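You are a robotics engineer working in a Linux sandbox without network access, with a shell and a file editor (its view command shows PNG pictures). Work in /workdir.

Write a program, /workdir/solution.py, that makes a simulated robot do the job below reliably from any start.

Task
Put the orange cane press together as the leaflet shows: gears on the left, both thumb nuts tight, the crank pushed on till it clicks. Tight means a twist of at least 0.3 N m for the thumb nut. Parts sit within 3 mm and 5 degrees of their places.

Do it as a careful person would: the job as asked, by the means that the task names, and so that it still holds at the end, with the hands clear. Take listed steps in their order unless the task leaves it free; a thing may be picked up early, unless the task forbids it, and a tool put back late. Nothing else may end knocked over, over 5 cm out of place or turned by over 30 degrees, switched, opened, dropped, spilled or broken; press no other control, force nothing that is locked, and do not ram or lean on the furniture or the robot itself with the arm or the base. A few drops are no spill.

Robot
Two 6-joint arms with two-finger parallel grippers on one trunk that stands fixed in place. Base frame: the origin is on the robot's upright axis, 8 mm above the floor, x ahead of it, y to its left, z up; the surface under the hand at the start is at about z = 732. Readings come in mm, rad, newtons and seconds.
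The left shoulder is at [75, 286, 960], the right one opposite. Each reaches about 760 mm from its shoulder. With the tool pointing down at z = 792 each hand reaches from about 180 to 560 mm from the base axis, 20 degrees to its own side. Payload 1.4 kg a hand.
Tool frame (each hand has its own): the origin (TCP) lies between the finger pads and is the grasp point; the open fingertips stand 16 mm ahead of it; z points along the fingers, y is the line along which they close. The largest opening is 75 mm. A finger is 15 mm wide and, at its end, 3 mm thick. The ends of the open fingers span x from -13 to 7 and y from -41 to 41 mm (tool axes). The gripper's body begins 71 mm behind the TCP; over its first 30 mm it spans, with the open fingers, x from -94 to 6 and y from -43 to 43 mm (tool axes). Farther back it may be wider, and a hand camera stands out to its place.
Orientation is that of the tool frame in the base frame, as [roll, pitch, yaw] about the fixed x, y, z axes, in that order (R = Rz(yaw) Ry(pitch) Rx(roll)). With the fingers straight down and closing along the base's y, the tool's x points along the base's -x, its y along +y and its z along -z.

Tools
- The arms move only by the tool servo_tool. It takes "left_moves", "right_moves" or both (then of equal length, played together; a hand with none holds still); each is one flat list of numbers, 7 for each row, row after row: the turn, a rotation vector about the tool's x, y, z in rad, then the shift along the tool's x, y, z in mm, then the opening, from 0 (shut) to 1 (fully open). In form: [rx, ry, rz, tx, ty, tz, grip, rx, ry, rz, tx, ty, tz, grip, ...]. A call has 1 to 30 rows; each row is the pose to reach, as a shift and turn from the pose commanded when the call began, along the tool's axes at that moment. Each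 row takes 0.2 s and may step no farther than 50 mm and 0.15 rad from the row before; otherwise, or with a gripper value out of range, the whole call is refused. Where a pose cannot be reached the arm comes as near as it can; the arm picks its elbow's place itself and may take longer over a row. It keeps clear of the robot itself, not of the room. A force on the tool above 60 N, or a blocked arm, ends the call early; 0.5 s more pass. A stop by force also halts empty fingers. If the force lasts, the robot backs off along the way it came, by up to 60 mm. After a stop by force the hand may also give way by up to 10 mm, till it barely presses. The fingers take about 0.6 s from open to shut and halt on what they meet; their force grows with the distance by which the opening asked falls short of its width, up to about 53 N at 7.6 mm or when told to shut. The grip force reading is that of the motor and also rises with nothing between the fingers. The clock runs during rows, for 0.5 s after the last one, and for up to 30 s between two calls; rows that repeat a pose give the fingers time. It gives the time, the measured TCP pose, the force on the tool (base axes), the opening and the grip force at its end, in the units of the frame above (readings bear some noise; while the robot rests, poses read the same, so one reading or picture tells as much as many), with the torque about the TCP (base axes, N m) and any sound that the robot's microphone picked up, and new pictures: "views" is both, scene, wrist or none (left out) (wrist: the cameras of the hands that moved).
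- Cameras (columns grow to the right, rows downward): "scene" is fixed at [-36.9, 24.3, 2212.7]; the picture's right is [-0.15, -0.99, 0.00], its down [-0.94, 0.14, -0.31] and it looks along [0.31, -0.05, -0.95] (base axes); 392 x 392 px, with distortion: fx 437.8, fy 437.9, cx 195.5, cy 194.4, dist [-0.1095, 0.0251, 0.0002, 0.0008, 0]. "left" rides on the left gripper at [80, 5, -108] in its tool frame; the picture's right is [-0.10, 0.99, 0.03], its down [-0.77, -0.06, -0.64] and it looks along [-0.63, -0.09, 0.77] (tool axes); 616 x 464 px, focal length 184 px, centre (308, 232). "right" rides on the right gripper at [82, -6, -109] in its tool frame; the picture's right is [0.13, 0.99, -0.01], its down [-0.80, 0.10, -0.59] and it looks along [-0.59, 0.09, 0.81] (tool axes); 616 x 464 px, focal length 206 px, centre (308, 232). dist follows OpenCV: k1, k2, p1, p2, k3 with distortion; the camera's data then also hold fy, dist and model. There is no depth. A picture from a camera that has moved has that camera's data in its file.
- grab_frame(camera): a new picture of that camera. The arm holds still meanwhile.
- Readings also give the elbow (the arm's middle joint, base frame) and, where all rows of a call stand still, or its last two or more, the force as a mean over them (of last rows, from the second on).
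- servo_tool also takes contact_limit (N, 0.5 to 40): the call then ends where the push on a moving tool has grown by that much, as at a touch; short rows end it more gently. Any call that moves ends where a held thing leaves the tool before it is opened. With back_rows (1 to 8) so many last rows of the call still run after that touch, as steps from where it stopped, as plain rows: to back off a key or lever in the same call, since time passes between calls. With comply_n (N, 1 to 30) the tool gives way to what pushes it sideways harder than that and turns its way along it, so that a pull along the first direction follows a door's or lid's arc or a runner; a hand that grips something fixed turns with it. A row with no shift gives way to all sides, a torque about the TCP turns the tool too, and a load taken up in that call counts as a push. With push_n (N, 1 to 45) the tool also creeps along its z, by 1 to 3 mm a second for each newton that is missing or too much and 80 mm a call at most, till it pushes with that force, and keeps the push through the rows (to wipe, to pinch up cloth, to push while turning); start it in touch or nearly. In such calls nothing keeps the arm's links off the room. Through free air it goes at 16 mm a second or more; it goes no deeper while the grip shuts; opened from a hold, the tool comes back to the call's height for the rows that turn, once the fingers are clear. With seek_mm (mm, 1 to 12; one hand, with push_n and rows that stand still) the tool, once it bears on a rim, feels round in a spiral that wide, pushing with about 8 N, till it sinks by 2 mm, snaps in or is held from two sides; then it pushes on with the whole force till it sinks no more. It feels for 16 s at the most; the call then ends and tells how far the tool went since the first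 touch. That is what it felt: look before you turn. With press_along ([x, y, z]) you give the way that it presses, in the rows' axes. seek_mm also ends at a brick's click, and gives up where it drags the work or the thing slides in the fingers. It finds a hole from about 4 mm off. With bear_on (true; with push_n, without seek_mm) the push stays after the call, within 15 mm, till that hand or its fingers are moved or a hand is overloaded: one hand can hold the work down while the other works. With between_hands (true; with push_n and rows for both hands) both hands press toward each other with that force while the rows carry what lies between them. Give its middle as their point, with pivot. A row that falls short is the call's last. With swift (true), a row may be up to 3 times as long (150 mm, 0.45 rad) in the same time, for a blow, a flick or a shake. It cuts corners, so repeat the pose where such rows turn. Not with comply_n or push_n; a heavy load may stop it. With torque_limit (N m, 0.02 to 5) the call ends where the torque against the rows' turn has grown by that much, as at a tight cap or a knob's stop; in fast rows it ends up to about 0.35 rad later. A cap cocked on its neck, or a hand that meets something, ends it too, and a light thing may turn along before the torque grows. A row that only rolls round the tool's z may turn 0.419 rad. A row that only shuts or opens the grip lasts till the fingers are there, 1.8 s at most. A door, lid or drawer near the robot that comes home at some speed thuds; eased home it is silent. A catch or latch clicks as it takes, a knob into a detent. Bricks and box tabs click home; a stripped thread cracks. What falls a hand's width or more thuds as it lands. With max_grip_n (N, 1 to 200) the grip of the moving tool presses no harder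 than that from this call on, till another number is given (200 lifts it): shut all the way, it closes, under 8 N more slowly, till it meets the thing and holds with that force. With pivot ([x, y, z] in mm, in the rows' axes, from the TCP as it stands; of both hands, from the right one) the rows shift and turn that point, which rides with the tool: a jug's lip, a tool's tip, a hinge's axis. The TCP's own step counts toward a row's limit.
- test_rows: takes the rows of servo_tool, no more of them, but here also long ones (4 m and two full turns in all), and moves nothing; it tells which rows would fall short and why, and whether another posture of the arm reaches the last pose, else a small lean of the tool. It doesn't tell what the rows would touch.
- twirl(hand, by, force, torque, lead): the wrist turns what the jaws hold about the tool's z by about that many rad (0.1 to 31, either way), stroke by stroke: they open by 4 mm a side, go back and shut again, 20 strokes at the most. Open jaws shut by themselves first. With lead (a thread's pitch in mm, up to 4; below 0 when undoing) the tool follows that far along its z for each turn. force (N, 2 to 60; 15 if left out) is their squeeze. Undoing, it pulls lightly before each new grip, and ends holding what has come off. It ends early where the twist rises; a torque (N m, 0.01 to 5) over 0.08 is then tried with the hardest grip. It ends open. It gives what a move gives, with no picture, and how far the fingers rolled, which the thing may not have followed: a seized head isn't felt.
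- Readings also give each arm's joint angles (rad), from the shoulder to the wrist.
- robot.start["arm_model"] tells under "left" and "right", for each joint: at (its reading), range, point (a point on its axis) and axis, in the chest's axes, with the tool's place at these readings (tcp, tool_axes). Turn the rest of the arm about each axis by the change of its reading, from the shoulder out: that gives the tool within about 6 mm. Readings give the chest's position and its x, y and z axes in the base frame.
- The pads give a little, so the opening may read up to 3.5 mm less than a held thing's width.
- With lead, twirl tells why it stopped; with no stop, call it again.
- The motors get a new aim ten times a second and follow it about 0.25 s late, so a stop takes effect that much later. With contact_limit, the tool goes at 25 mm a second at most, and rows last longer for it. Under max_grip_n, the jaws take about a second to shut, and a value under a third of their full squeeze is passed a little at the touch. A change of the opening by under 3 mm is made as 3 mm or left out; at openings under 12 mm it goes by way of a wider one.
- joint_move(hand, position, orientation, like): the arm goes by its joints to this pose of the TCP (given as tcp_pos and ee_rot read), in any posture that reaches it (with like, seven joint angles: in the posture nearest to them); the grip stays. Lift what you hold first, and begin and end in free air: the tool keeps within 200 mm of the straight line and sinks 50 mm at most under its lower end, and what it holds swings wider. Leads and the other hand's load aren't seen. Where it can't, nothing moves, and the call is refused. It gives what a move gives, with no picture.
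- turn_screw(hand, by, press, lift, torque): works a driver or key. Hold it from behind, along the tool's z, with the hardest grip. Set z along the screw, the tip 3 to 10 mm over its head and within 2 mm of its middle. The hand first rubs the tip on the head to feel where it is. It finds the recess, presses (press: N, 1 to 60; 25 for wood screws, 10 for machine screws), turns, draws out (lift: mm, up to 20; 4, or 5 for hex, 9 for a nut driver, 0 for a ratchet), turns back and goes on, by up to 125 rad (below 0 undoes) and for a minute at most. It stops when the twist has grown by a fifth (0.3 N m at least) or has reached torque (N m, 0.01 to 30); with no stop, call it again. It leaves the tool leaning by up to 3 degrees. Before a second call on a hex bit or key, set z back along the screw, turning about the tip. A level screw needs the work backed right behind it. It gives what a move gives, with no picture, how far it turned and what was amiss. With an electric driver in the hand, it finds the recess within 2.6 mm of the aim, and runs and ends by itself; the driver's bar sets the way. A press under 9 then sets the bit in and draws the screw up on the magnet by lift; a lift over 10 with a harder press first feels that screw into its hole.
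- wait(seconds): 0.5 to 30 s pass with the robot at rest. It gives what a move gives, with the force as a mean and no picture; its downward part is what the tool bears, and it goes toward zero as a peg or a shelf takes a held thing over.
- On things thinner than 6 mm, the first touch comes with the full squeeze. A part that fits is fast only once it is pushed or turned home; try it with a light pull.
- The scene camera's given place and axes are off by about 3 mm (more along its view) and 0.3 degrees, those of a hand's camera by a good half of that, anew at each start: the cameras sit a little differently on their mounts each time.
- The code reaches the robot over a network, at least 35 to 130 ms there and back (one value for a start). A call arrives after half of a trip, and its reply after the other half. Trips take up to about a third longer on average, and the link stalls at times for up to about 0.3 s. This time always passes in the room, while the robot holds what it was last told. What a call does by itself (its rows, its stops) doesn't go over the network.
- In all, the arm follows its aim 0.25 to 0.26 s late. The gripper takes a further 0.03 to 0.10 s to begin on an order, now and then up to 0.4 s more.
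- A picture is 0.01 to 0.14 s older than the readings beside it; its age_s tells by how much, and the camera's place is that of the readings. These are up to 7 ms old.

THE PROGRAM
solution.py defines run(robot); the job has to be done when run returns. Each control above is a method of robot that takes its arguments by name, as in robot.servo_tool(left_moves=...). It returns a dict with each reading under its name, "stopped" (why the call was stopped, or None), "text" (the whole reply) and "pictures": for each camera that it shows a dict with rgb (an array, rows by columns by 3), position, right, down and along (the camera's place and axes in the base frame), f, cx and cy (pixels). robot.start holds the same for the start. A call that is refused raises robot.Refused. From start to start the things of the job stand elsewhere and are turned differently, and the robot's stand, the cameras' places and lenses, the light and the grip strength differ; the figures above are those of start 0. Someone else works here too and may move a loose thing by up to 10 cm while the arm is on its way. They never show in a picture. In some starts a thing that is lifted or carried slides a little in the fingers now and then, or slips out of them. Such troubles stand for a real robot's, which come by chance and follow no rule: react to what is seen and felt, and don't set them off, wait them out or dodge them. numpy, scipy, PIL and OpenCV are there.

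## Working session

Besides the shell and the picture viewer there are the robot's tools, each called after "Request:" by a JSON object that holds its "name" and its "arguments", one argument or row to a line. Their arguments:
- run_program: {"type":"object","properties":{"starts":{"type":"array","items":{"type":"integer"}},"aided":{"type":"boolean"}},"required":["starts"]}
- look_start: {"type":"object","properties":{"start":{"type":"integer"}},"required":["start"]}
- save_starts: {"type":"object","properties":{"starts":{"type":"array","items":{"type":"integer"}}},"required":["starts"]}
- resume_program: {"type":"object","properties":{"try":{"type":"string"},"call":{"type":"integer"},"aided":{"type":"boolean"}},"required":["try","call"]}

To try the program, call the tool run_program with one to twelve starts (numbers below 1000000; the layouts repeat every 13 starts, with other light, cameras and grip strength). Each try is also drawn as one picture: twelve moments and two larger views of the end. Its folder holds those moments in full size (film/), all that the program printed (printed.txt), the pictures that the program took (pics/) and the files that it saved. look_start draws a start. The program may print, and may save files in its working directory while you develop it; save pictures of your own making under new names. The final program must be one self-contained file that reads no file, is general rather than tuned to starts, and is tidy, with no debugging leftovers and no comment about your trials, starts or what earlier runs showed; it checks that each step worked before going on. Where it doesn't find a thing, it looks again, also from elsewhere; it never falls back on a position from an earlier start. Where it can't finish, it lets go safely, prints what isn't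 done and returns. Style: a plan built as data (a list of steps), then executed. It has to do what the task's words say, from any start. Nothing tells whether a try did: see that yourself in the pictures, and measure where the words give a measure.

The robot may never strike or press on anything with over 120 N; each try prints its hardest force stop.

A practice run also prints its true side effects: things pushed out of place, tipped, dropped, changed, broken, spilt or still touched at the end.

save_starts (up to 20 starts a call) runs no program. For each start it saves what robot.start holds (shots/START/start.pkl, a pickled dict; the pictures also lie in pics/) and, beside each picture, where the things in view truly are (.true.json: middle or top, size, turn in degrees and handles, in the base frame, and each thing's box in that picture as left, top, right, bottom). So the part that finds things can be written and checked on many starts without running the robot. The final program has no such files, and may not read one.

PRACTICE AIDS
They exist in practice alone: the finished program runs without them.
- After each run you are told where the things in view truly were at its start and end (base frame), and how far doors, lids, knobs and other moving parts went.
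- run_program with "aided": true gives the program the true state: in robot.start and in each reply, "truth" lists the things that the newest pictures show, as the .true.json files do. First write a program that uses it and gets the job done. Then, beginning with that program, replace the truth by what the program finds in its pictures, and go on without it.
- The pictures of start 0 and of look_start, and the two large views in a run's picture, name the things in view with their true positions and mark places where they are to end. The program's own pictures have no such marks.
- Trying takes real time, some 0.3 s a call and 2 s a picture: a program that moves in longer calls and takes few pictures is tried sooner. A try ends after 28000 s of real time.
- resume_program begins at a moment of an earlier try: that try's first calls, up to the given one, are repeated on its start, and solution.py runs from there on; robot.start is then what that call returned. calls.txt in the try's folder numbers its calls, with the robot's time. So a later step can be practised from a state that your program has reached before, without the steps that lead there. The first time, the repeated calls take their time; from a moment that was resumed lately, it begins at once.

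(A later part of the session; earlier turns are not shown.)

View /workdir/pics/m.png

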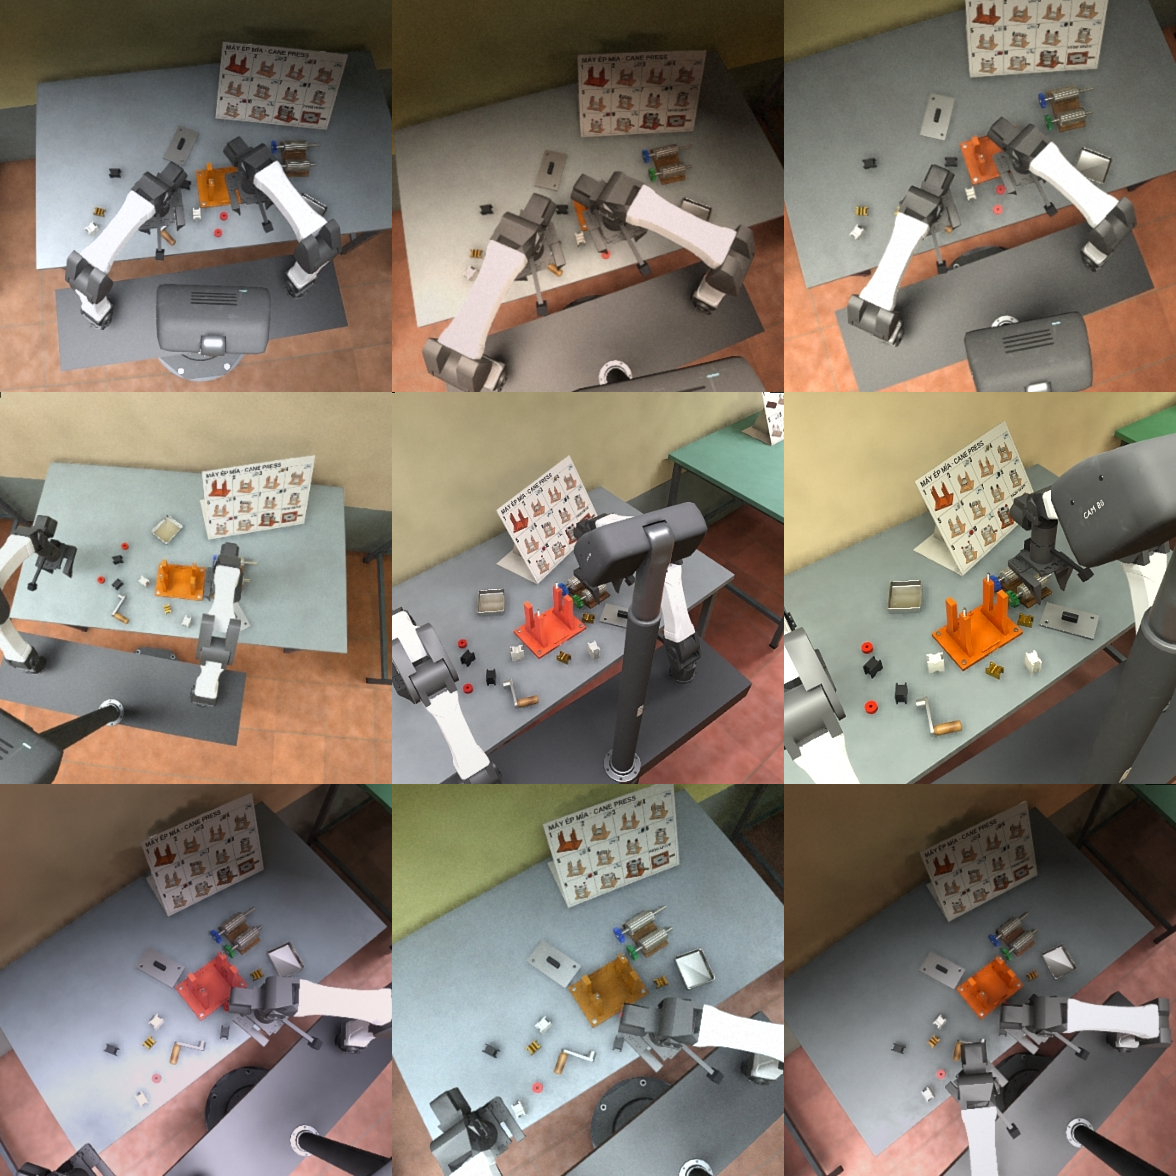

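```bash
cd /workdir; cat > dev/kin0.py <<'EOF'
import math, pickle
import numpy as np, cv2
from scipy.spatial.transform import Rotation as Ro
np.set_printoptions(precision=2,suppress=True,linewidth=200)
def rot(v): return cv2.Rodrigues(np.asarray(v,float))[0]
def rvec(R): return Ro.from_matrix(R).as_rotvec()
def Rx(a): return rot([a,0,0])
def Ry(a): return rot([0,a,0])
def Rz(a): return rot([0,0,a])
def pose(p=(0,0,0),R=None):
    T=np.eye(4); T[:3,3]=p
    if R is not None: T[:3,:3]=R
    return T
def inv(T): return pose(-T[:3,:3].T@T[:3,3],T[:3,:3].T)
LO=np.array([-2.58,-1.535,0.035,-1.535,0.035,-2.059]); HI=np.array([3.01,2.059,3.054,1.535,3.106,2.059])
SG={'left':-1,'right':1}
TOOL=np.array([[0,0,1.],[0,1,0],[-1,0,0]])
def fk(h,q):
    s=SG[h]
    T=pose((60,-300*s,960),Rz(s*q[0]))@pose((20,0,0),Ry(q[1]))@pose((0,0,264),Ry(q[2]-np.pi/2))@pose((245,0,60),Ry(q[3]))@pose((74,0,0),Rz(-s*(q[4]-np.pi/2)))@pose((166.3,0,0),Rx(s*q[5]))@pose((0,0,-44),TOOL)
    return T
def ik(h,T):
    s=SG[h]; R=T[:3,:3]
    W=T[:3,3]-44*R[:,0]-166.3*R[:,2]-np.array([60,-300*s,960])
    a=math.atan2(W[1],W[0]); r=math.hypot(W[0],W[1])
    R1=Rz(-a)@R; z=R1[:,2]
    psi=math.asin(max(-1,min(1,z[1]))); phi=math.atan2(-z[2],z[0])
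    x=r-20-74*math.cos(phi); y=W[2]+74*math.sin(phi)
    L2=math.hypot(245,60); c=(x*x+y*y-264**2-L2**2)/(2*264*L2)
    if abs(c)>1: return None
    e=math.acos(c)
    q1=math.atan2(x,y)-math.atan2(L2*math.sin(e),264+L2*math.cos(e))
    q2=e+math.atan2(60,245)
    q3=phi-q1-q2+np.pi/2
    M=(Ry(phi)@Rz(psi)).T@R1@TOOL.T
    q5=math.atan2(M[2,1],M[1,1])
    return np.array([s*a,q1,q2,q3,np.pi/2-s*psi,s*q5])
def ok(q,m=0.02): return q is not None and (q>LO+m).all() and (q<HI-m).all()
def rpose(r,h): return pose(r[h+'_tcp_pos'],Ro.from_euler('xyz',r[h+'_ee_rot']).as_matrix())
def rq(r,h): return np.delete(np.array(r[h+'_joint angles']),2)
DOWN=np.array([[-1,0,0],[0,1,0],[0,0,-1.]])
def tool(p,yaw=0,tilt=0,roll=0):
    return pose(p,Rz(np.radians(yaw))@Ry(-np.radians(tilt))@DOWN@Rz(np.radians(roll)))
class Arm:
    def __init__(s,robot,h):
        s.robot=robot;s.h=h;s.r=robot.start;s.cmd=rpose(s.r,h);s.grip=1.0
        p=robot.start['pictures'].get(h) or robot.grab_frame(camera=h)['pictures'][h]
        s.cam=inv(s.cmd)@pose(p['position'],np.array([p['right'],p['down'],p['along']]).T)
    def rows(s,Ts,grip=None,**kw):
        if grip is not None: s.grip=grip
        for i in range(0,len(Ts),30):
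            rows=[]
            for T in Ts[i:i+30]:
                D=inv(s.cmd)@T; rows+=[*map(float,rvec(D[:3,:3])),*map(float,D[:3,3]),s.grip]
            s.r=s.robot.servo_tool(**{s.h+'_moves':rows},**kw); s.cmd=T
            ex=[l for l in s.r['text'].split('\n') if not l.startswith(('left_','right_','clock','chest','right joints','left joints'))]
            if ex or s.r['stopped']: print('  !!',s.r['stopped'],ex)
        return s.r
    def line(s,T,step=30,**kw):
        D=inv(s.cmd)@T; w=rvec(D[:3,:3]); n=int(max(1,np.ceil(np.linalg.norm(D[:3,3])/step),np.ceil(np.linalg.norm(w)/0.13)))
        return s.rows([s.cmd@pose(D[:3,3]*k/n,rot(w*k/n)) for k in range(1,n+1)]+[T],**kw)
    def joint(s,T,**kw):
        q0=ik(s.h,s.cmd);q1=ik(s.h,T)
        if not ok(q1): print('unreachable',q1); return None
        n=int(max(2,np.abs(q1-q0).sum()/0.08))
        return s.rows([fk(s.h,q0+(q1-q0)*k/n) for k in range(1,n+1)]+[T],**kw)
    def err(s):
        M=rpose(s.r,s.h); q=ik(s.h,s.cmd)
        return M[:3,3]-s.cmd[:3,3],np.degrees(rvec(M[:3,:3]@s.cmd[:3,:3].T)), None if q is None else np.degrees(rq(s.r,s.h)-q)
EOF
cat > dev/t1.py <<'EOF'
from kin0 import *
s=pickle.load(open('../shots/0/start.pkl','rb'))
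for h in SG:
    print(fk(h,rq(s,h))-rpose(s,h)); print(ik(h,rpose(s,h)),rq(s,h))
for tilt in [0,10,20,30,45,60]:
    print('tilt',tilt)
    for z in [745,800,850,900,950,1000,1050,1100]:
        rs=[r for r in range(50,800,5) if ok(ik('right',tool((60+r,-300,z),0,tilt)))]
        print('  ',z,(min(rs),max(rs)) if rs else None,end='')
    print()
for T in [tool((520,-200,960),0,35),tool((560,-120,930),0,35),tool((560,-290,930),0,35),tool((540,-120,840),0,35)]:
    print(ik('right',T))
EOF
cd dev; python3 t1.py
```

```text
[[-0.   -0.   -0.   -0.01]
 [-0.    0.    0.   -0.06]
 [ 0.    0.   -0.   -0.3 ]
 [ 0.    0.    0.    0.  ]]
[0.74 0.25 1.37 1.52 1.58 0.73] [0.74 0.25 1.37 1.52 1.58 0.73]
[[-0.    0.   -0.   -0.06]
 [ 0.    0.   -0.   -0.08]
 [ 0.   -0.    0.    0.21]
 [ 0.    0.    0.    0.  ]]
[0.42 0.07 1.58 1.49 1.58 0.41] [0.42 0.07 1.57 1.5  1.58 0.41]
tilt 0
   745 (65, 490)   800 (50, 485)   850 (50, 470)   900 (50, 450)   950 (50, 410)   1000 (105, 345)   1050 None   1100 None
tilt 10
   745 (105, 530)   800 (55, 525)   850 (50, 515)   900 (50, 500)   950 (50, 470)   1000 (80, 430)   1050 (160, 350)   1100 None
tilt 20
   745 (150, 575)   800 (105, 570)   850 (50, 560)   900 (50, 540)   950 (50, 520)   1000 (65, 490)   1050 (110, 445)   1100 (205, 350)
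tilt 30
   745 (195, 615)   800 (160, 610)   850 (70, 600)   900 (50, 585)   950 (50, 565)   1000 (55, 540)   1050 (85, 505)   1100 (130, 455)
tilt 45
   745 (250, 670)   800 (240, 670)   850 (140, 665)   900 (115, 655)   950 (90, 635)   1000 (90, 615)   1050 (90, 585)   1100 (90, 545)
tilt 60
   745 (335, 715)   800 (300, 720)   850 (285, 720)   900 (185, 710)   950 (160, 700)   1000 (125, 680)   1050 (125, 655)   1100 (125, 625)
[0.24 0.39 1.51 0.65 1.71 0.2 ]
[0.39 0.67 1.19 0.7  1.79 0.32]
[0.02 0.51 1.45 0.57 1.58 0.02]
[0.4  0.68 1.54 0.35 1.8  0.34]
```

```bash
cd /workdir/dev; cat > t2.py <<'EOF'
from kin0 import *
import json
def truth(i):
    seen={}
    for c in ['scene','left','right']:
        for t in json.load(open(f'../shots/{i}/pics/000_{c}.true.json'))['things']:
            seen[(t['name'],tuple(t['centre']))]=t
    return list(seen.values())
def proj(p,X):
    R=np.array([p['right'],p['down'],p['along']]); Y=(X-p['position'])@R.T
    x=Y[...,0]/Y[...,2];y=Y[...,1]/Y[...,2]
    k1,k2,p1,p2,k3=p.get('dist',np.zeros(5)); r=x*x+y*y; g=1+k1*r+k2*r*r
    return np.stack([(x*g+2*p1*x*y+p2*(r+2*x*x))*p['f']+p['cx'],(y*g+p1*(r+2*y*y)+2*p2*x*y)*p.get('fy',p['f'])+p['cy']],-1)
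if __name__=='__main__':
  ims=[]
  for i in range(13):
    s=pickle.load(open(f'../shots/{i}/start.pkl','rb')); p=s['pictures']['scene']; T=truth(i)
    z=min(t['foot_top_z'][0] for t in T)
    X,Y=np.meshgrid(np.arange(900,100,-2.),np.arange(600,-600,-2.),indexing='ij')
    uv=proj(p,np.stack([X,Y,X*0+z],-1)).astype(np.float32)
    im=cv2.remap(p['rgb'][...,::-1],uv[...,0],uv[...,1],cv2.INTER_CUBIC).copy()
    for x in range(200,900,100): cv2.putText(im,'-'+str(x),(0,(900-x)//2+4),0,0.4,(0,255,255))
    for y in range(-500,600,100): cv2.putText(im,'|'+str(y),((600-y)//2,395),0,0.4,(0,255,255))
    for yy in (300,-300):
        for r in (490,670): cv2.circle(im,((600-yy)//2,(900-60)//2),r//2,(255,0,0),1)
    cv2.putText(im,str(i),(550,30),0,1,(0,0,255),2)
    ims.append(im)
  ims+= [ims[0]*0]*2
  cv2.imwrite('../pics/m.png',np.vstack([np.hstack(ims[i*3:i*3+3]) for i in range(5)]))
EOF
python3 t2.py
```

```text
(no output)
```

View /workdir/pics/m.png

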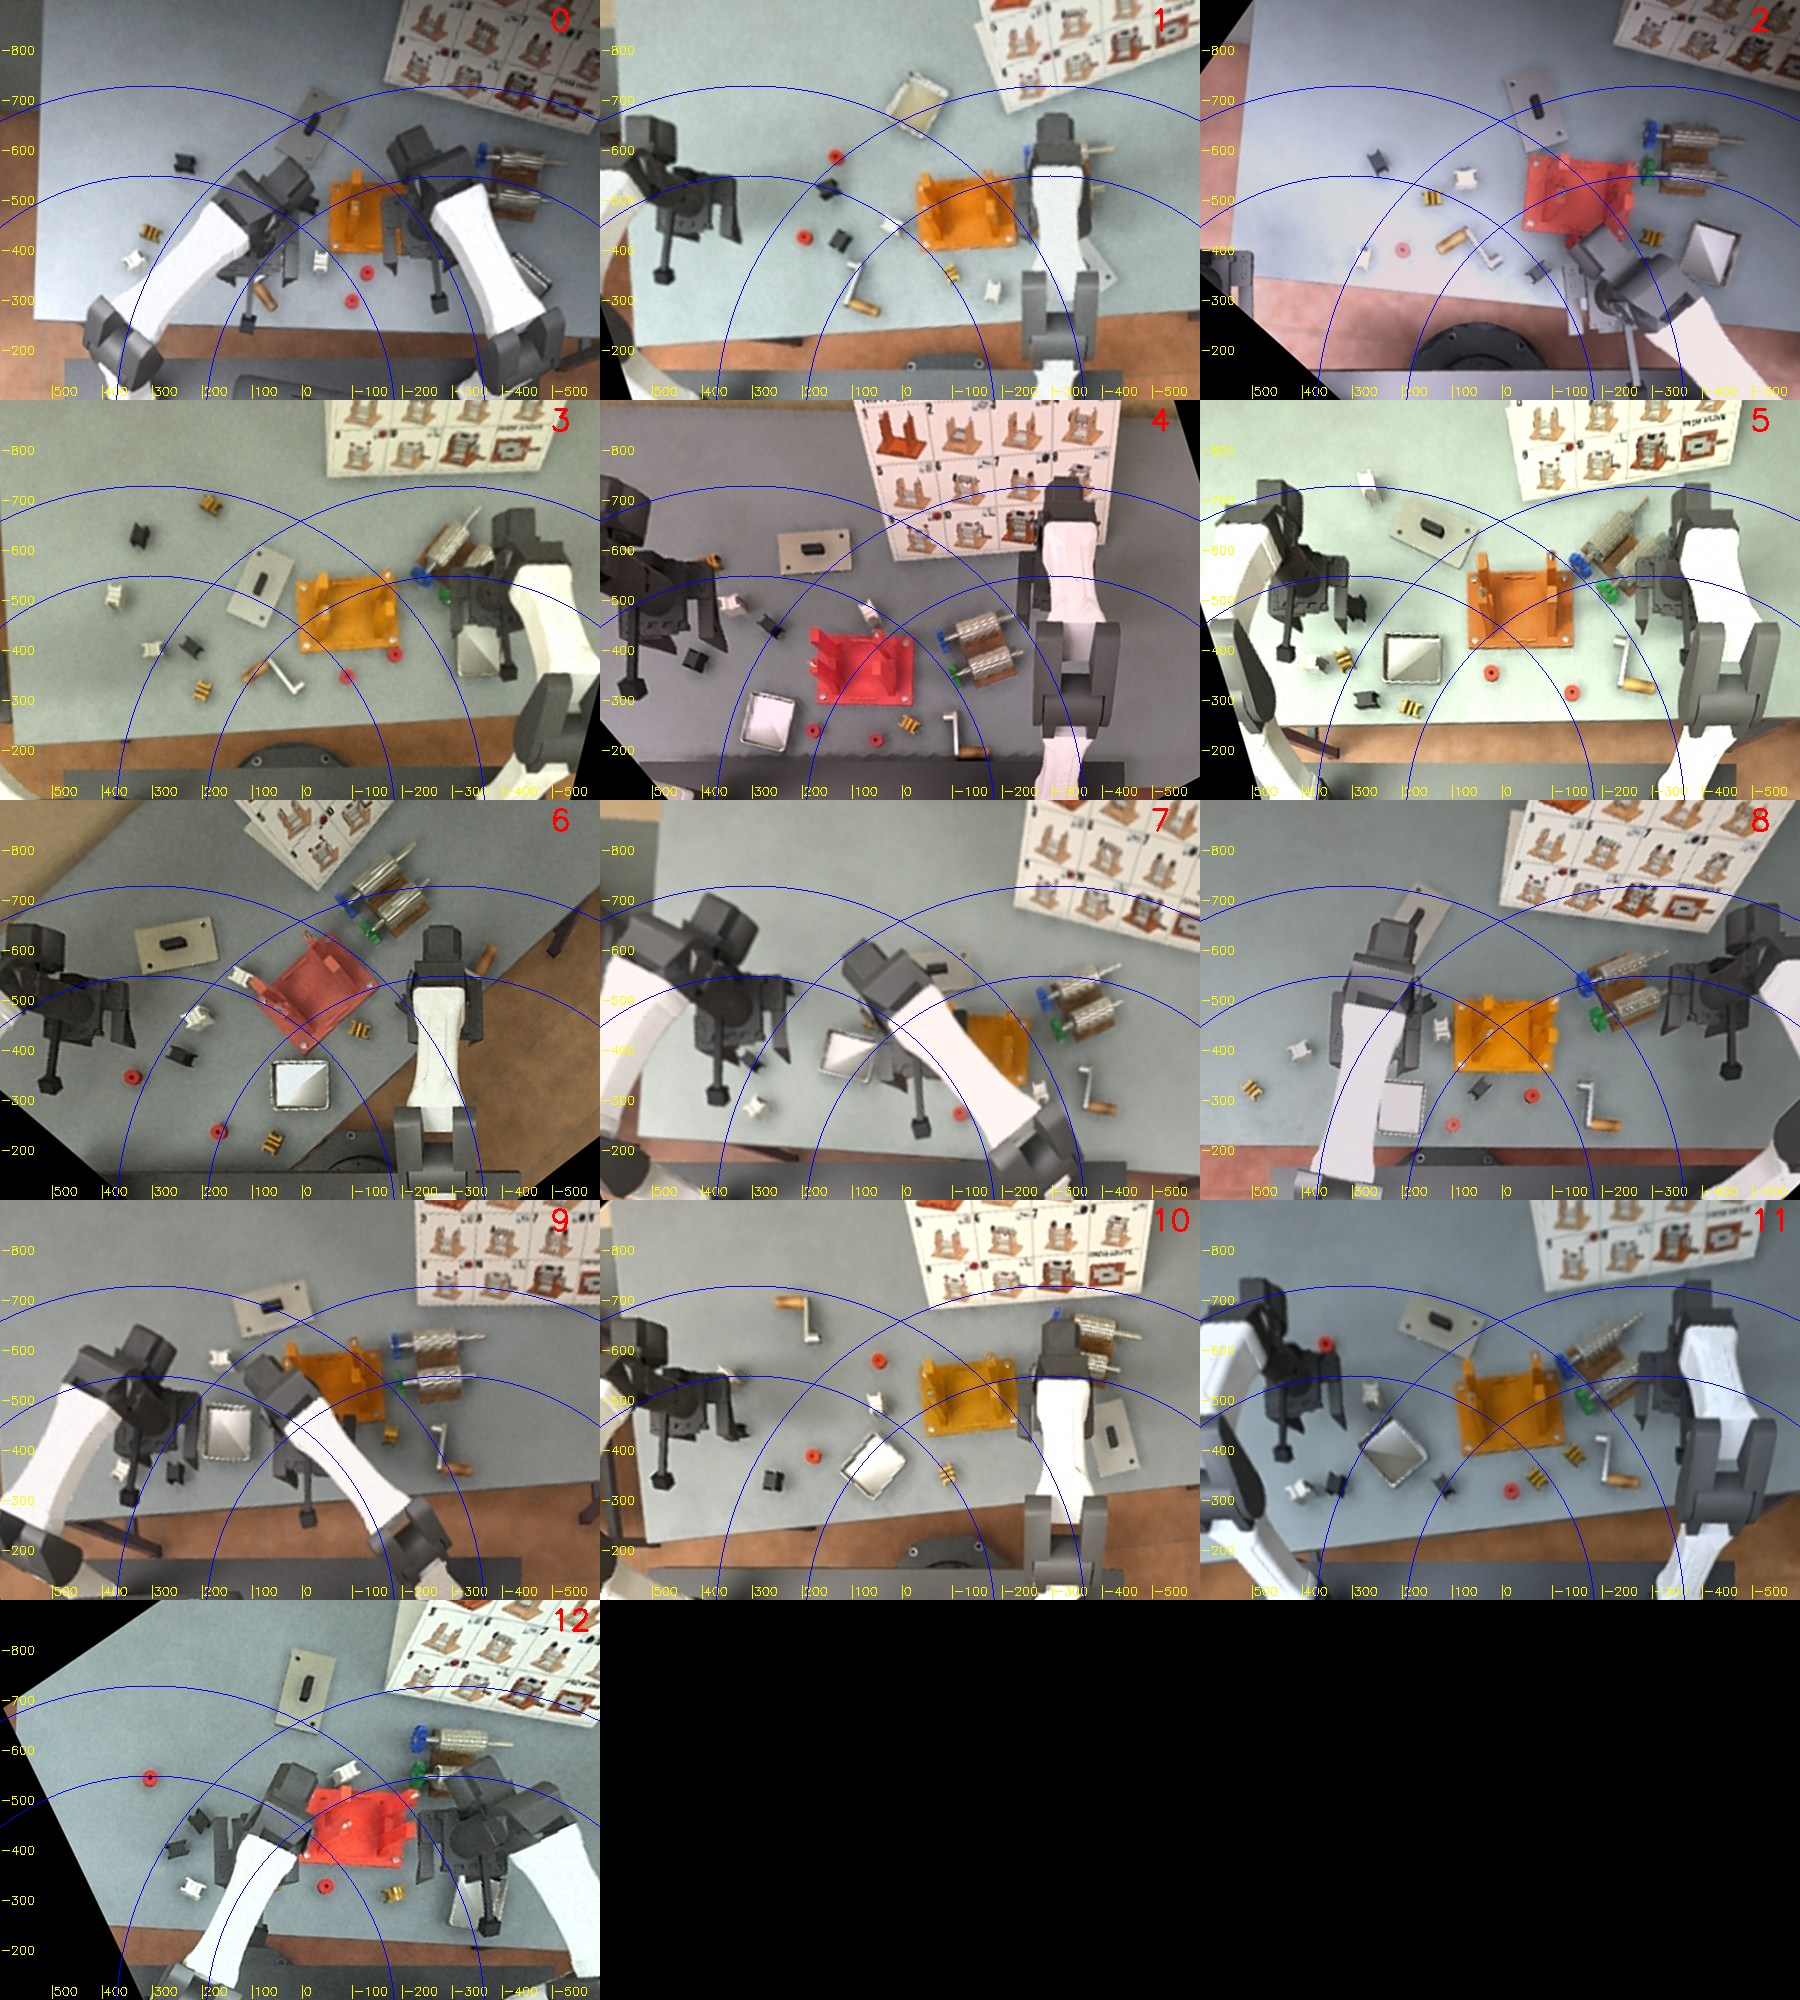

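```bash
cd /workdir; cat > solution.py <<'EOF'
import sys; sys.path.insert(0,'/workdir/dev')
from kin0 import *
def run(robot):
    A=Arm(robot,'right')
    c=np.array([684,-200,873.]); Rl=Rz(np.radians(5))
    up=Rl@np.array([193,0,265.]);up/=np.linalg.norm(up); n=Rl@np.array([-265,0,193.]);n/=np.linalg.norm(n); lf=Rl@np.array([0,1,0.])
    A.joint(tool((480,-300,1000),0,40))
    for v,us in [(140,[-150,-50,50,150]),(50,[150,50,-50,-150]),(-40,[-150,-50,50,150])]:
        for u in us:
            T=tool(c+v*up+u*lf+45*n,5,75 if v>0 else 62)
            A.joint(T,views='wrist'); print(v,u,*A.err())
EOF
```

```text
(no output)
```

Request:
{"name": "run_program", "arguments": {
  "starts": [4],
  "aided": true
}}

```text
start 4: the program ran to its end; ended at 38 s after 14 calls; force stops 0; side effects: none; picture: runs/005_start4/film.png
truly, at the start (base frame, mm): juice pan middle [250.0, 247.0, 751.0], turned -103.0 degrees; brass bearing middle [562.0, 362.0, 750.0], turned -164.0 degrees; brass bearing middle [245.0, -30.0, 750.0], turned 150.0 degrees; white bearing middle [459.0, 44.0, 762.0], turned -64.0 degrees; white bearing middle [475.0, 311.0, 762.0], turned 11.0 degrees; black bearing middle [370.0, 389.0, 756.0], turned -112.0 degrees; black bearing middle [437.0, 242.0, 756.0], turned -43.0 degrees; green gear roller middle [361.0, -184.0, 771.0], turned -90.0 degrees; blue gear roller middle [432.0, -172.0, 771.0], turned -104.0 degrees; top plate middle [588.0, 159.0, 754.0], turned -86.0 degrees; thumb nut middle [233.0, 161.0, 748.0], turned -133.0 degrees; thumb nut middle [215.0, 37.0, 748.0], turned -88.0 degrees; press crank middle [226.0, -142.0, 751.0], turned -178.0 degrees; roller rest middle [396.0, -178.0, 749.0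], turned -70.0 degrees; press leaflet middle [684.0, -200.0, 873.0], turned -85.0 degrees
truly, at the end (base frame, mm): juice pan middle [250.0, 247.0, 751.0], turned -103.0 degrees; brass bearing middle [562.0, 362.0, 750.0], turned -164.0 degrees; brass bearing middle [245.0, -30.0, 750.0], turned 150.0 degrees; white bearing middle [459.0, 44.0, 762.0], turned -64.0 degrees; white bearing middle [475.0, 311.0, 762.0], turned 11.0 degrees; black bearing middle [370.0, 389.0, 756.0], turned -112.0 degrees; black bearing middle [437.0, 242.0, 756.0], turned -43.0 degrees; green gear roller middle [361.0, -184.0, 771.0], turned -90.0 degrees; blue gear roller middle [432.0, -172.0, 771.0], turned -104.0 degrees; top plate middle [588.0, 159.0, 754.0], turned -86.0 degrees; thumb nut middle [233.0, 161.0, 748.0], turned -133.0 degrees; thumb nut middle [215.0, 37.0, 748.0], turned -88.0 degrees; press crank middle [226.0, -142.0, 751.0], turned -178.0 degrees; press leaflet middle [721.0, -169.0, 873.0], turned -82.0 degrees; roller rest middle [396.0, -178.0, 749.0], turned -70.0 degrees
140 -150 [-4.84  2.82  5.34] [ 0.2   0.53 -0.44] [ 0.34 -1.39  0.88  1.05  0.67  0.37]
140 -50 [  1.57   1.   -17.06] [-0.37  1.86  0.75] [-0.07  1.83 -0.84  1.05 -0.81 -0.44]
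140 50 [-0.81  0.88 -1.16] [-0.25 -0.14  0.82] [-0.06 -0.29  0.92 -0.78 -0.77 -0.5 ]
140 150 [-1.7  -1.34 13.24] [ 0.32 -1.07  0.65] [-0.23 -1.73  1.33 -0.81 -0.8  -0.38]
50 150 [  0.49  -1.92 -21.51] [-0.77  2.45  0.34] [-0.39  1.98 -0.83  1.38 -0.77  0.22]
50 50 [ -0.13   0.4  -19.41] [-0.27  2.28 -0.64] [ 0.26  2.03 -0.92  1.37  0.74  0.63]
50 -50 [  0.26  -1.59 -17.51] [ 0.2   2.31 -0.86] [-0.01  1.84 -0.97  1.5   0.68  0.55]
50 -150 [-0.26 -0.77  3.49] [ 0.26 -0.5  -0.84] [ 0.07 -0.41  0.46 -0.6   0.81  0.58]
-40 -150 [ 5.82  1.95 -0.16] [ 0.17 -0.9  -0.2 ] [ 0.25  0.93 -0.81 -1.03  0.42  0.53]
-40 -50 [ -2.06   0.93 -15.26] [-0.37  2.22  0.71] [ 0.03  1.72 -0.79  1.27 -0.53 -0.51]
-40 50 [-3.25 -0.79 -6.66] [-0.35  0.66  0.75] [-0.2   0.27  0.78 -0.53 -0.74 -0.53]
-40 150 [-0.03 -0.81  9.94] [ 0.4  -0.99  0.67] [-0.25 -1.49  1.11 -0.88 -0.8  -0.66]
```

```bash
cd /workdir; cat > dev/mont.py <<'EOF'
import sys,cv2,numpy as np
# usage: mont.py cols scale [crop x0,y0,x1,y1|-] files...   (hand pictures are turned upright)
cols=int(sys.argv[1]);sc=float(sys.argv[2]);crop=sys.argv[3];ims=[]
for f in sys.argv[4:]:
    im=cv2.imread(f)
    if f.endswith(('left.png','right.png')): im=im[::-1,::-1]
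    if crop!='-':
        x0,y0,x1,y1=map(int,crop.split(','));im=im[y0:y1,x0:x1]
    im=cv2.resize(im,None,fx=sc,fy=sc,interpolation=cv2.INTER_CUBIC if sc>1 else cv2.INTER_AREA)
    if ims and im.shape!=ims[0].shape: im=cv2.resize(im,ims[0].shape[1::-1])
    cv2.putText(im,f.split('/')[-1][:-4],(2,12),0,0.45,(0,255,255));ims.append(im)
while len(ims)%cols: ims.append(ims[0]*0)
cv2.imwrite('/workdir/pics/m.png',np.vstack([np.hstack(ims[i:i+cols]) for i in range(0,len(ims),cols)]))
EOF
python3 dev/mont.py 3 1 - $(ls runs/005_start4/pics/*right.png | tail -12)
```

```text
(no output)
```

View /workdir/pics/m.png

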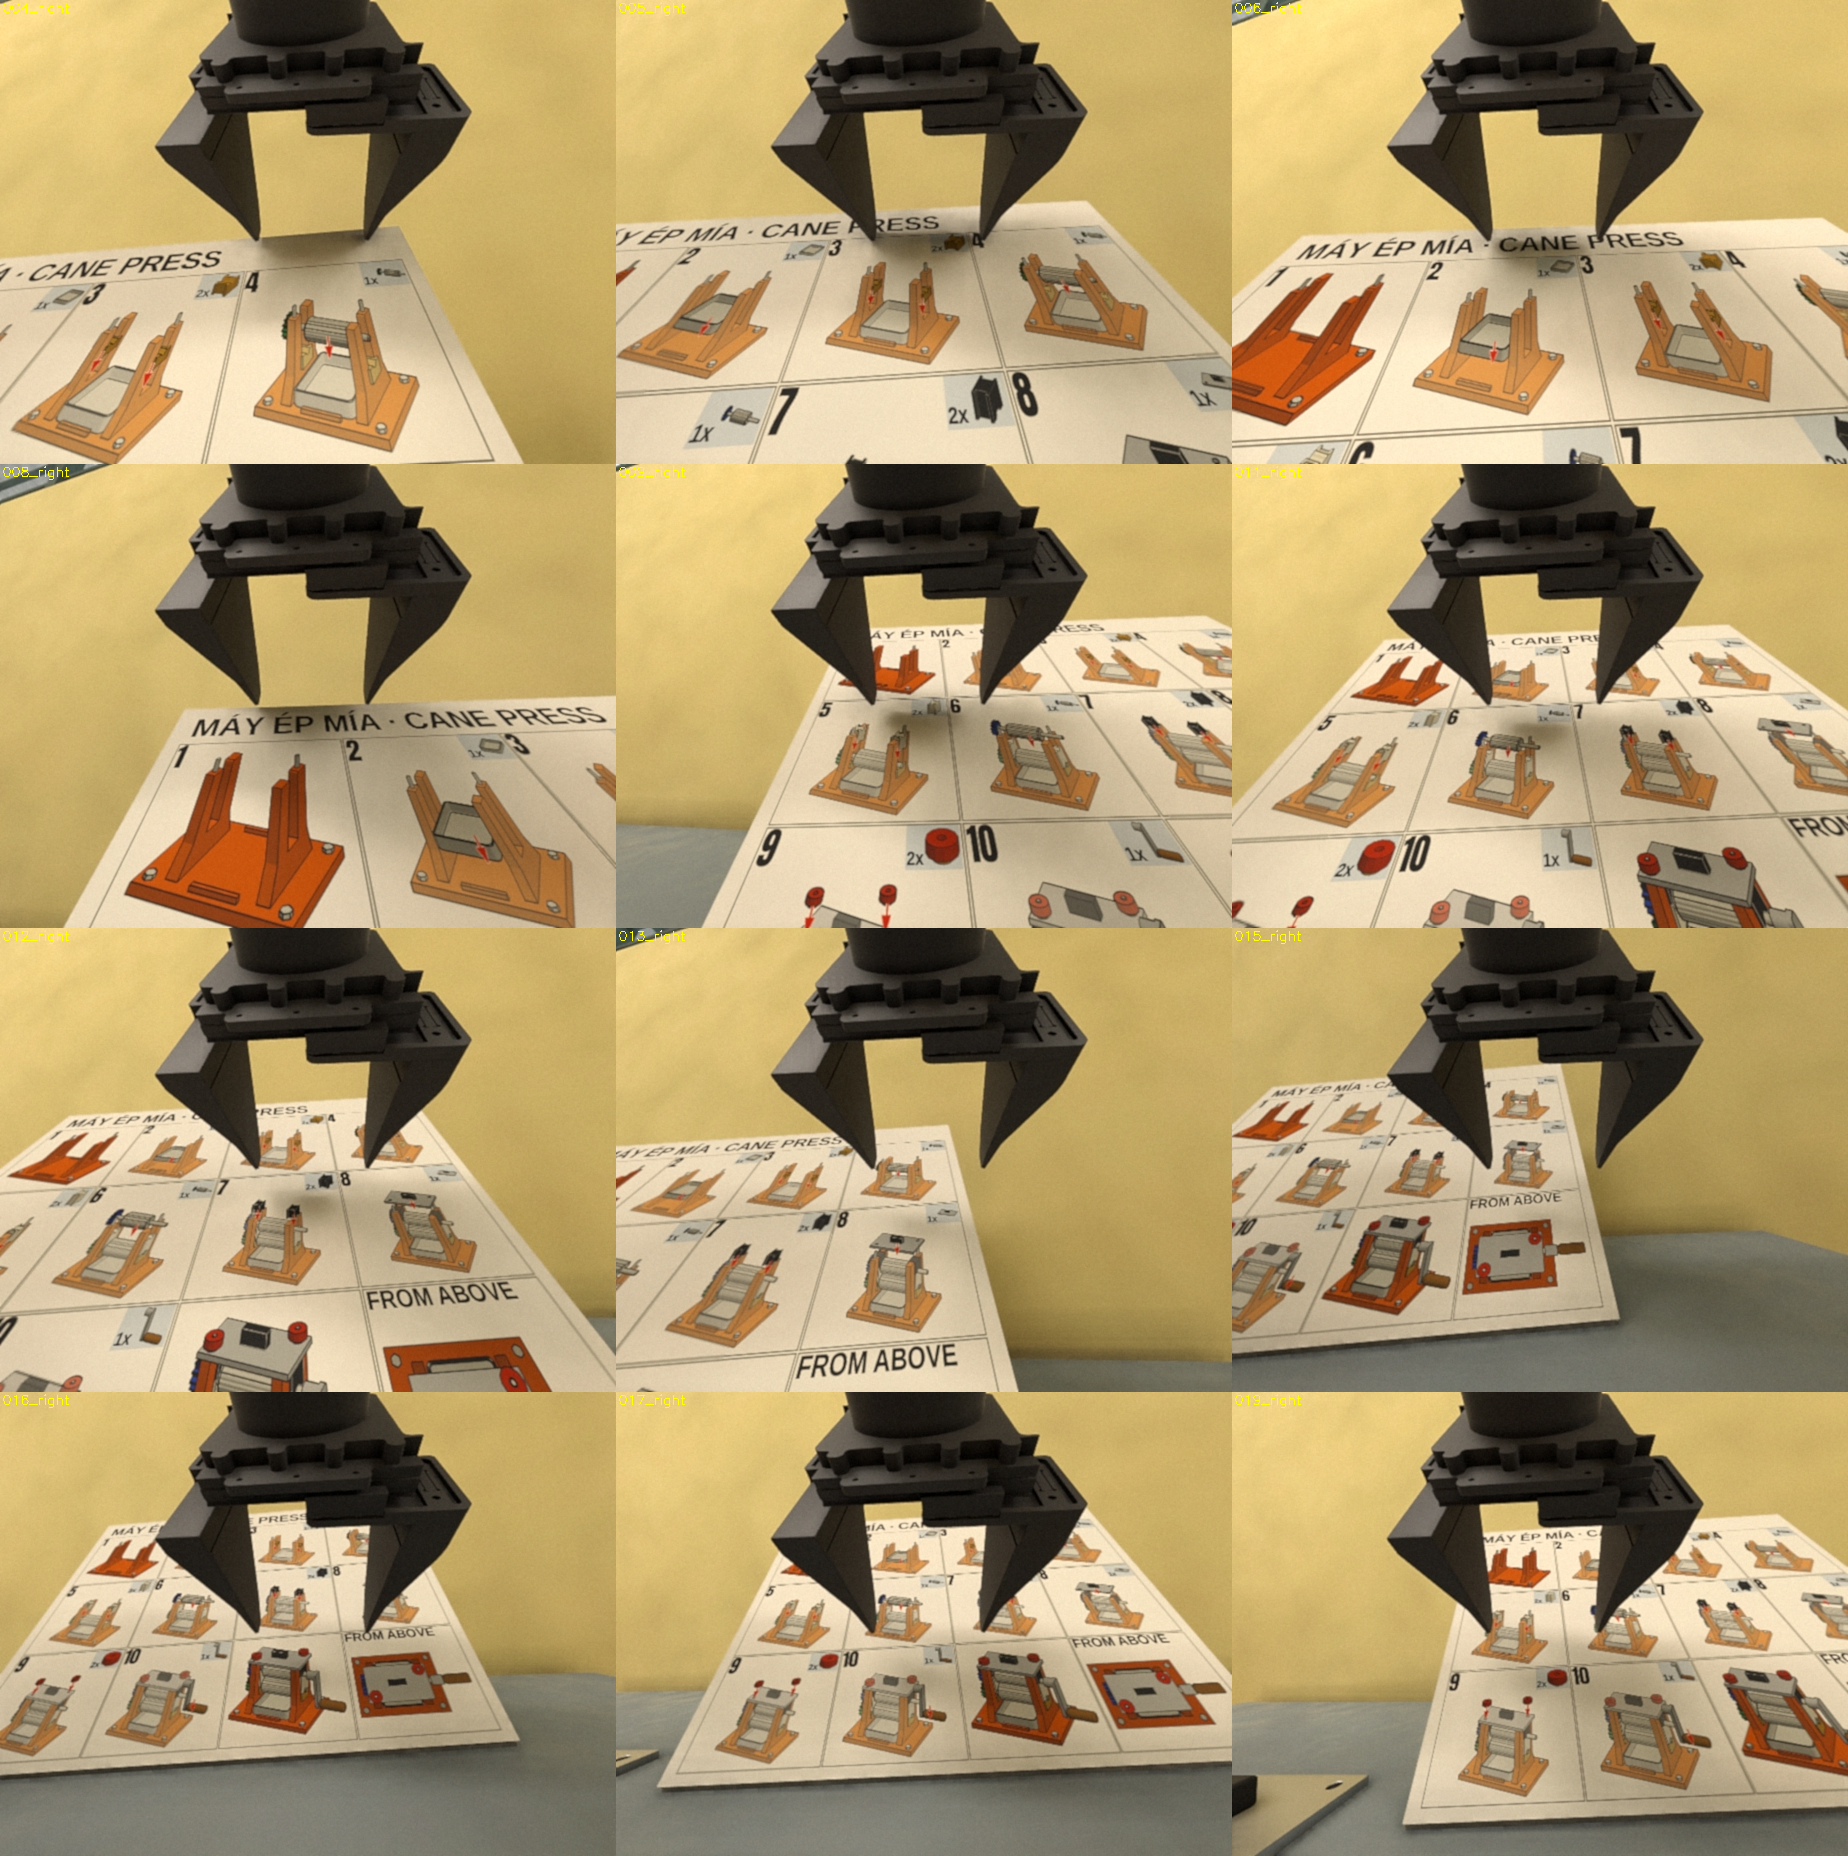

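Request:
{"name": "save_starts", "arguments": {
  "starts": [17,30,43,56,69,82,95,108,21,34,47,60]
}}

```text
shots/17: start.pkl, pics/000_scene.true.json, pics/000_right.true.json, pics/000_left.true.json
shots/30: start.pkl, pics/000_scene.true.json, pics/000_right.true.json, pics/000_left.true.json
shots/43: start.pkl, pics/000_scene.true.json, pics/000_right.true.json, pics/000_left.true.json
shots/56: start.pkl, pics/000_scene.true.json, pics/000_right.true.json, pics/000_left.true.json
shots/69: start.pkl, pics/000_scene.true.json, pics/000_right.true.json, pics/000_left.true.json
shots/82: start.pkl, pics/000_scene.true.json, pics/000_right.true.json, pics/000_left.true.json
shots/95: start.pkl, pics/000_scene.true.json, pics/000_right.true.json, pics/000_left.true.json
shots/108: start.pkl, pics/000_scene.true.json, pics/000_right.true.json, pics/000_left.true.json
shots/21: start.pkl, pics/000_scene.true.json, pics/000_right.true.json, pics/000_left.true.json
shots/34: start.pkl, pics/000_scene.true.json, pics/000_right.true.json, pics/000_left.true.json
shots/47: start.pkl, pics/000_scene.true.json, pics/000_right.true.json, pics/000_left.true.json
shots/60: start.pkl, pics/000_scene.true.json, pics/000_right.true.json, pics/000_left.true.json
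```

```bash
cd /workdir; python3 -c "
import pickle,cv2,numpy as np
for i in [4,17,30,43,56,69,82,95,108,8,21,34,47,60]:
    s=pickle.load(open(f'shots/{i}/start.pkl','rb'))
    o=[]
    for h in ['left','right']:
        p=s['pictures'][h]; g=p['rgb'].astype(np.float32).mean(2)
        a=np.hypot(cv2.Sobel(g,-1,1,0),cv2.Sobel(g,-1,0,1)); g2=cv2.GaussianBlur(g,(0,0),1.5); b=np.hypot(cv2.Sobel(g2,-1,1,0),cv2.Sobel(g2,-1,0,1))
        o.append((p['f'],round(float(np.percentile(a,99.5)/np.percentile(b,99.5)),2),round(float(np.median(np.abs(g-g2))),2),int(np.median(g))))
    print(i,o)
"
```

```text
4 [(185.2, 1.91, 0.66, 124), (210.8, 1.66, 1.23, 145)]
17 [(184.3, 1.81, 0.67, 140), (209.8, 1.82, 1.19, 159)]
30 [(184.4, 2.21, 1.4, 110), (220.5, 1.84, 0.71, 125)]
43 [(184.3, 2.44, 0.89, 128), (211.1, 2.37, 0.7, 152)]
56 [(203.4, 1.98, 0.59, 85), (199.9, 1.87, 1.27, 86)]
69 [(180.0, 2.1, 1.53, 144), (198.3, 1.93, 1.06, 163)]
82 [(199.4, 2.01, 1.05, 127), (220.3, 2.43, 1.86, 123)]
95 [(201.0, 2.32, 0.76, 133), (199.0, 2.29, 0.91, 156)]
108 [(202.6, 1.81, 1.09, 162), (190.1, 1.62, 1.35, 150)]
8 [(212.9, 2.33, 0.93, 129), (185.5, 2.47, 1.44, 123)]
21 [(192.4, 2.33, 1.27, 118), (207.4, 2.12, 1.36, 132)]
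34 [(187.0, 2.08, 0.88, 148), (222.8, 2.19, 1.03, 184)]
47 [(189.8, 2.34, 0.65, 146), (200.7, 2.51, 0.65, 134)]
60 [(196.7, 2.58, 1.28, 123), (179.6, 1.64, 1.12, 118)]
```

```bash
cd /workdir; cat > solution.py <<'EOF'
import sys; sys.path.insert(0,'/workdir/dev')
from kin0 import *
def run(robot):
    A=Arm(robot,'right')
    A.joint(tool((420,-330,900),0,25))
    q0=ik('right',A.cmd)
    log=[]
    seq=list(np.arange(0,5.01,.25))+list(np.arange(4.75,-3,-.25))+list(np.arange(-3,0.5,.5))+list(np.arange(0.5,2.5,.1))+[2.4]*3+[-2,-2,-2,-2.1,-2.2,-2.3,-2.4,3,3,3.1,3.2,3.3]
    for d in seq:
        q=q0+np.radians(d)*np.array([1,1,-1,1,1,1])
        r=A.rows([fk('right',q)])
        m=np.degrees(ik('right',rpose(r,'right'))-q0)*np.array([1,1,-1,1,1,1])
        print(f"{r['clock']:5.1f} {d:5.2f}",m,m-d,r['right_wrist_force'],r['right_moment'])
EOF
```

```text
(no output)
```

Request:
{"name": "run_program", "arguments": {
  "starts": [43],
  "aided": true
}}

```text
start 43: the program ran to its end; ended at 78 s after 95 calls; force stops 0; side effects: none; picture: runs/007_start43/film.png
truly, at the start (base frame, mm): juice pan middle [250.0, 247.0, 751.0], turned -103.0 degrees; brass bearing middle [562.0, 362.0, 750.0], turned -164.0 degrees; brass bearing middle [245.0, -30.0, 750.0], turned 150.0 degrees; white bearing middle [459.0, 44.0, 762.0], turned -64.0 degrees; white bearing middle [475.0, 311.0, 762.0], turned 11.0 degrees; black bearing middle [370.0, 389.0, 756.0], turned -112.0 degrees; black bearing middle [437.0, 242.0, 756.0], turned -43.0 degrees; green gear roller middle [361.0, -184.0, 771.0], turned -90.0 degrees; blue gear roller middle [432.0, -172.0, 771.0], turned -104.0 degrees; top plate middle [588.0, 159.0, 754.0], turned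 -86.0 degrees; thumb nut middle [233.0, 161.0, 748.0], turned -133.0 degrees; thumb nut middle [215.0, 37.0, 748.0], turned -88.0 degrees; press crank middle [226.0, -142.0, 751.0], turned -178.0 degrees; roller rest middle [396.0, -178.0, 749.0], turned -70.0 degrees; press leaflet middle [684.0, -200.0, 873.0], turned -85.0 degrees
truly, at the end (base frame, mm): juice pan middle [250.0, 247.0, 751.0], turned -103.0 degrees; brass bearing middle [562.0, 362.0, 750.0], turned -164.0 degrees; brass bearing middle [245.0, -30.0, 750.0], turned 150.0 degrees; white bearing middle [459.0, 44.0, 762.0], turned -64.0 degrees; white bearing middle [475.0, 311.0, 762.0], turned 11.0 degrees; black bearing middle [370.0, 389.0, 756.0], turned -112.0 degrees; black bearing middle [437.0, 242.0, 756.0], turned -43.0 degrees; green gear roller middle [361.0, -184.0, 771.0], turned -90.0 degrees; blue gear roller middle [432.0, -172.0, 771.0], turned -104.0 degrees; top plate middle [588.0, 159.0, 754.0], turned -86.0 degrees; thumb nut middle [233.0, 161.0, 748.0], turned -133.0 degrees; thumb nut middle [215.0, 37.0, 748.0], turned -88.0 degrees; press crank middle [226.0, -142.0, 751.0], turned -178.0 degrees; roller rest middle [396.0, -178.0, 749.0], turned -70.0 degrees; press leaflet middle [684.0, -200.0, 873.0], turned -85.0 degrees
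1.29 1.14 1.17] [-0.37 -0.9  -0.93 -0.61 -0.76 -0.73] [-2.4, 0.3, 0.0] [0.02, -0.07, 0.05]
 63.3  2.00 [1.63 0.99 0.9  1.23 1.18 1.26] [-0.37 -1.01 -1.1  -0.77 -0.82 -0.74] [-2.0, -0.6, -0.1] [0.01, -0.02, 0.02]
 64.1  2.10 [1.84 1.35 1.23 1.48 1.4  1.34] [-0.26 -0.75 -0.87 -0.62 -0.7  -0.76] [-2.7, -0.1, -0.5] [0.01, -0.02, 0.01]
 64.9  2.20 [1.91 1.31 1.16 1.43 1.6  1.4 ] [-0.29 -0.89 -1.04 -0.77 -0.6  -0.8 ] [-2.9, -1.4, -1.0] [0.02, 0.0, 0.04]
 65.7  2.30 [1.98 1.41 1.26 1.55 1.62 1.57] [-0.32 -0.89 -1.04 -0.75 -0.68 -0.73] [-3.0, -0.6, -1.0] [0.01, -0.04, 0.06]
 66.5  2.40 [2.05 1.44 1.19 1.45 1.65 1.63] [-0.35 -0.96 -1.21 -0.95 -0.75 -0.77] [-2.0, 0.4, -0.6] [0.04, -0.01, 0.05]
 67.3  2.40 [2.03 1.44 1.19 1.45 1.64 1.61] [-0.37 -0.96 -1.21 -0.95 -0.76 -0.79] [-2.3, -0.9, 0.4] [-0.01, -0.03, 0.02]
 68.0  2.40 [2.03 1.44 1.19 1.45 1.64 1.61] [-0.37 -0.96 -1.21 -0.95 -0.76 -0.79] [-2.9, 0.2, -0.4] [0.05, -0.05, 0.05]
 68.8  2.40 [2.03 1.44 1.19 1.45 1.64 1.61] [-0.37 -0.96 -1.21 -0.95 -0.76 -0.79] [-2.8, -0.5, -0.2] [-0.01, 0.0, -0.02]
 69.6 -2.00 [-1.97 -0.6  -1.47 -0.77 -0.73 -1.14] [0.03 1.4  0.53 1.23 1.27 0.86] [2.7, -1.3, -0.7] [0.04, 0.01, -0.02]
 70.4 -2.00 [-2.07 -0.77 -1.51 -1.6  -1.55 -1.74] [-0.07  1.23  0.49  0.4   0.45  0.26] [2.8, -0.3, 0.7] [0.0, 0.07, 0.0]
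 71.2 -2.00 [-2.07 -0.77 -1.51 -1.6  -1.55 -1.74] [-0.07  1.23  0.49  0.4   0.45  0.26] [1.3, -0.8, -0.3] [-0.03, 0.01, -0.01]
 71.9 -2.10 [-2.07 -0.77 -1.51 -1.6  -1.55 -1.74] [0.03 1.33 0.59 0.5  0.55 0.36] [2.6, -0.3, 0.1] [-0.03, 0.04, -0.05]
 72.7 -2.20 [-2.12 -0.77 -1.49 -1.57 -1.57 -1.79] [0.08 1.43 0.71 0.63 0.63 0.41] [2.8, -1.1, -0.1] [0.02, 0.04, -0.06]
 73.5 -2.30 [-2.12 -0.77 -1.49 -1.57 -1.57 -1.79] [0.18 1.53 0.81 0.73 0.73 0.51] [2.4, -0.4, 0.2] [-0.02, 0.02, -0.01]
 74.2 -2.40 [-2.1  -0.77 -1.51 -1.61 -1.47 -1.83] [0.3  1.63 0.89 0.79 0.93 0.57] [2.5, -0.5, 0.6] [-0.06, 0.03, -0.02]
 75.0  3.00 [3.   2.16 2.04 1.05 1.87 1.68] [ 0.   -0.84 -0.96 -1.95 -1.13 -1.32] [-2.2, 0.6, -0.1] [-0.06, -0.03, 0.04]
 75.8  3.00 [3.03 2.3  2.07 2.07 2.76 2.42] [ 0.03 -0.7  -0.93 -0.93 -0.24 -0.58] [-2.5, 0.2, -1.2] [0.0, -0.02, 0.0]
 76.6  3.10 [3.07 2.26 2.04 2.13 2.75 2.51] [-0.03 -0.84 -1.06 -0.97 -0.35 -0.59] [-2.0, 0.4, -0.7] [0.0, -0.05, 0.03]
 77.4  3.20 [3.1  2.33 2.15 2.28 2.8  2.48] [-0.1  -0.87 -1.05 -0.92 -0.4  -0.72] [-2.8, 0.1, 0.1] [0.0, -0.03, 0.02]
 78.1  3.30 [3.2  2.37 2.2  2.18 2.81 2.52] [-0.1  -0.93 -1.1  -1.12 -0.49 -0.78] [-1.3, 0.5, -1.5] [0.01, -0.04, 0.03]
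```

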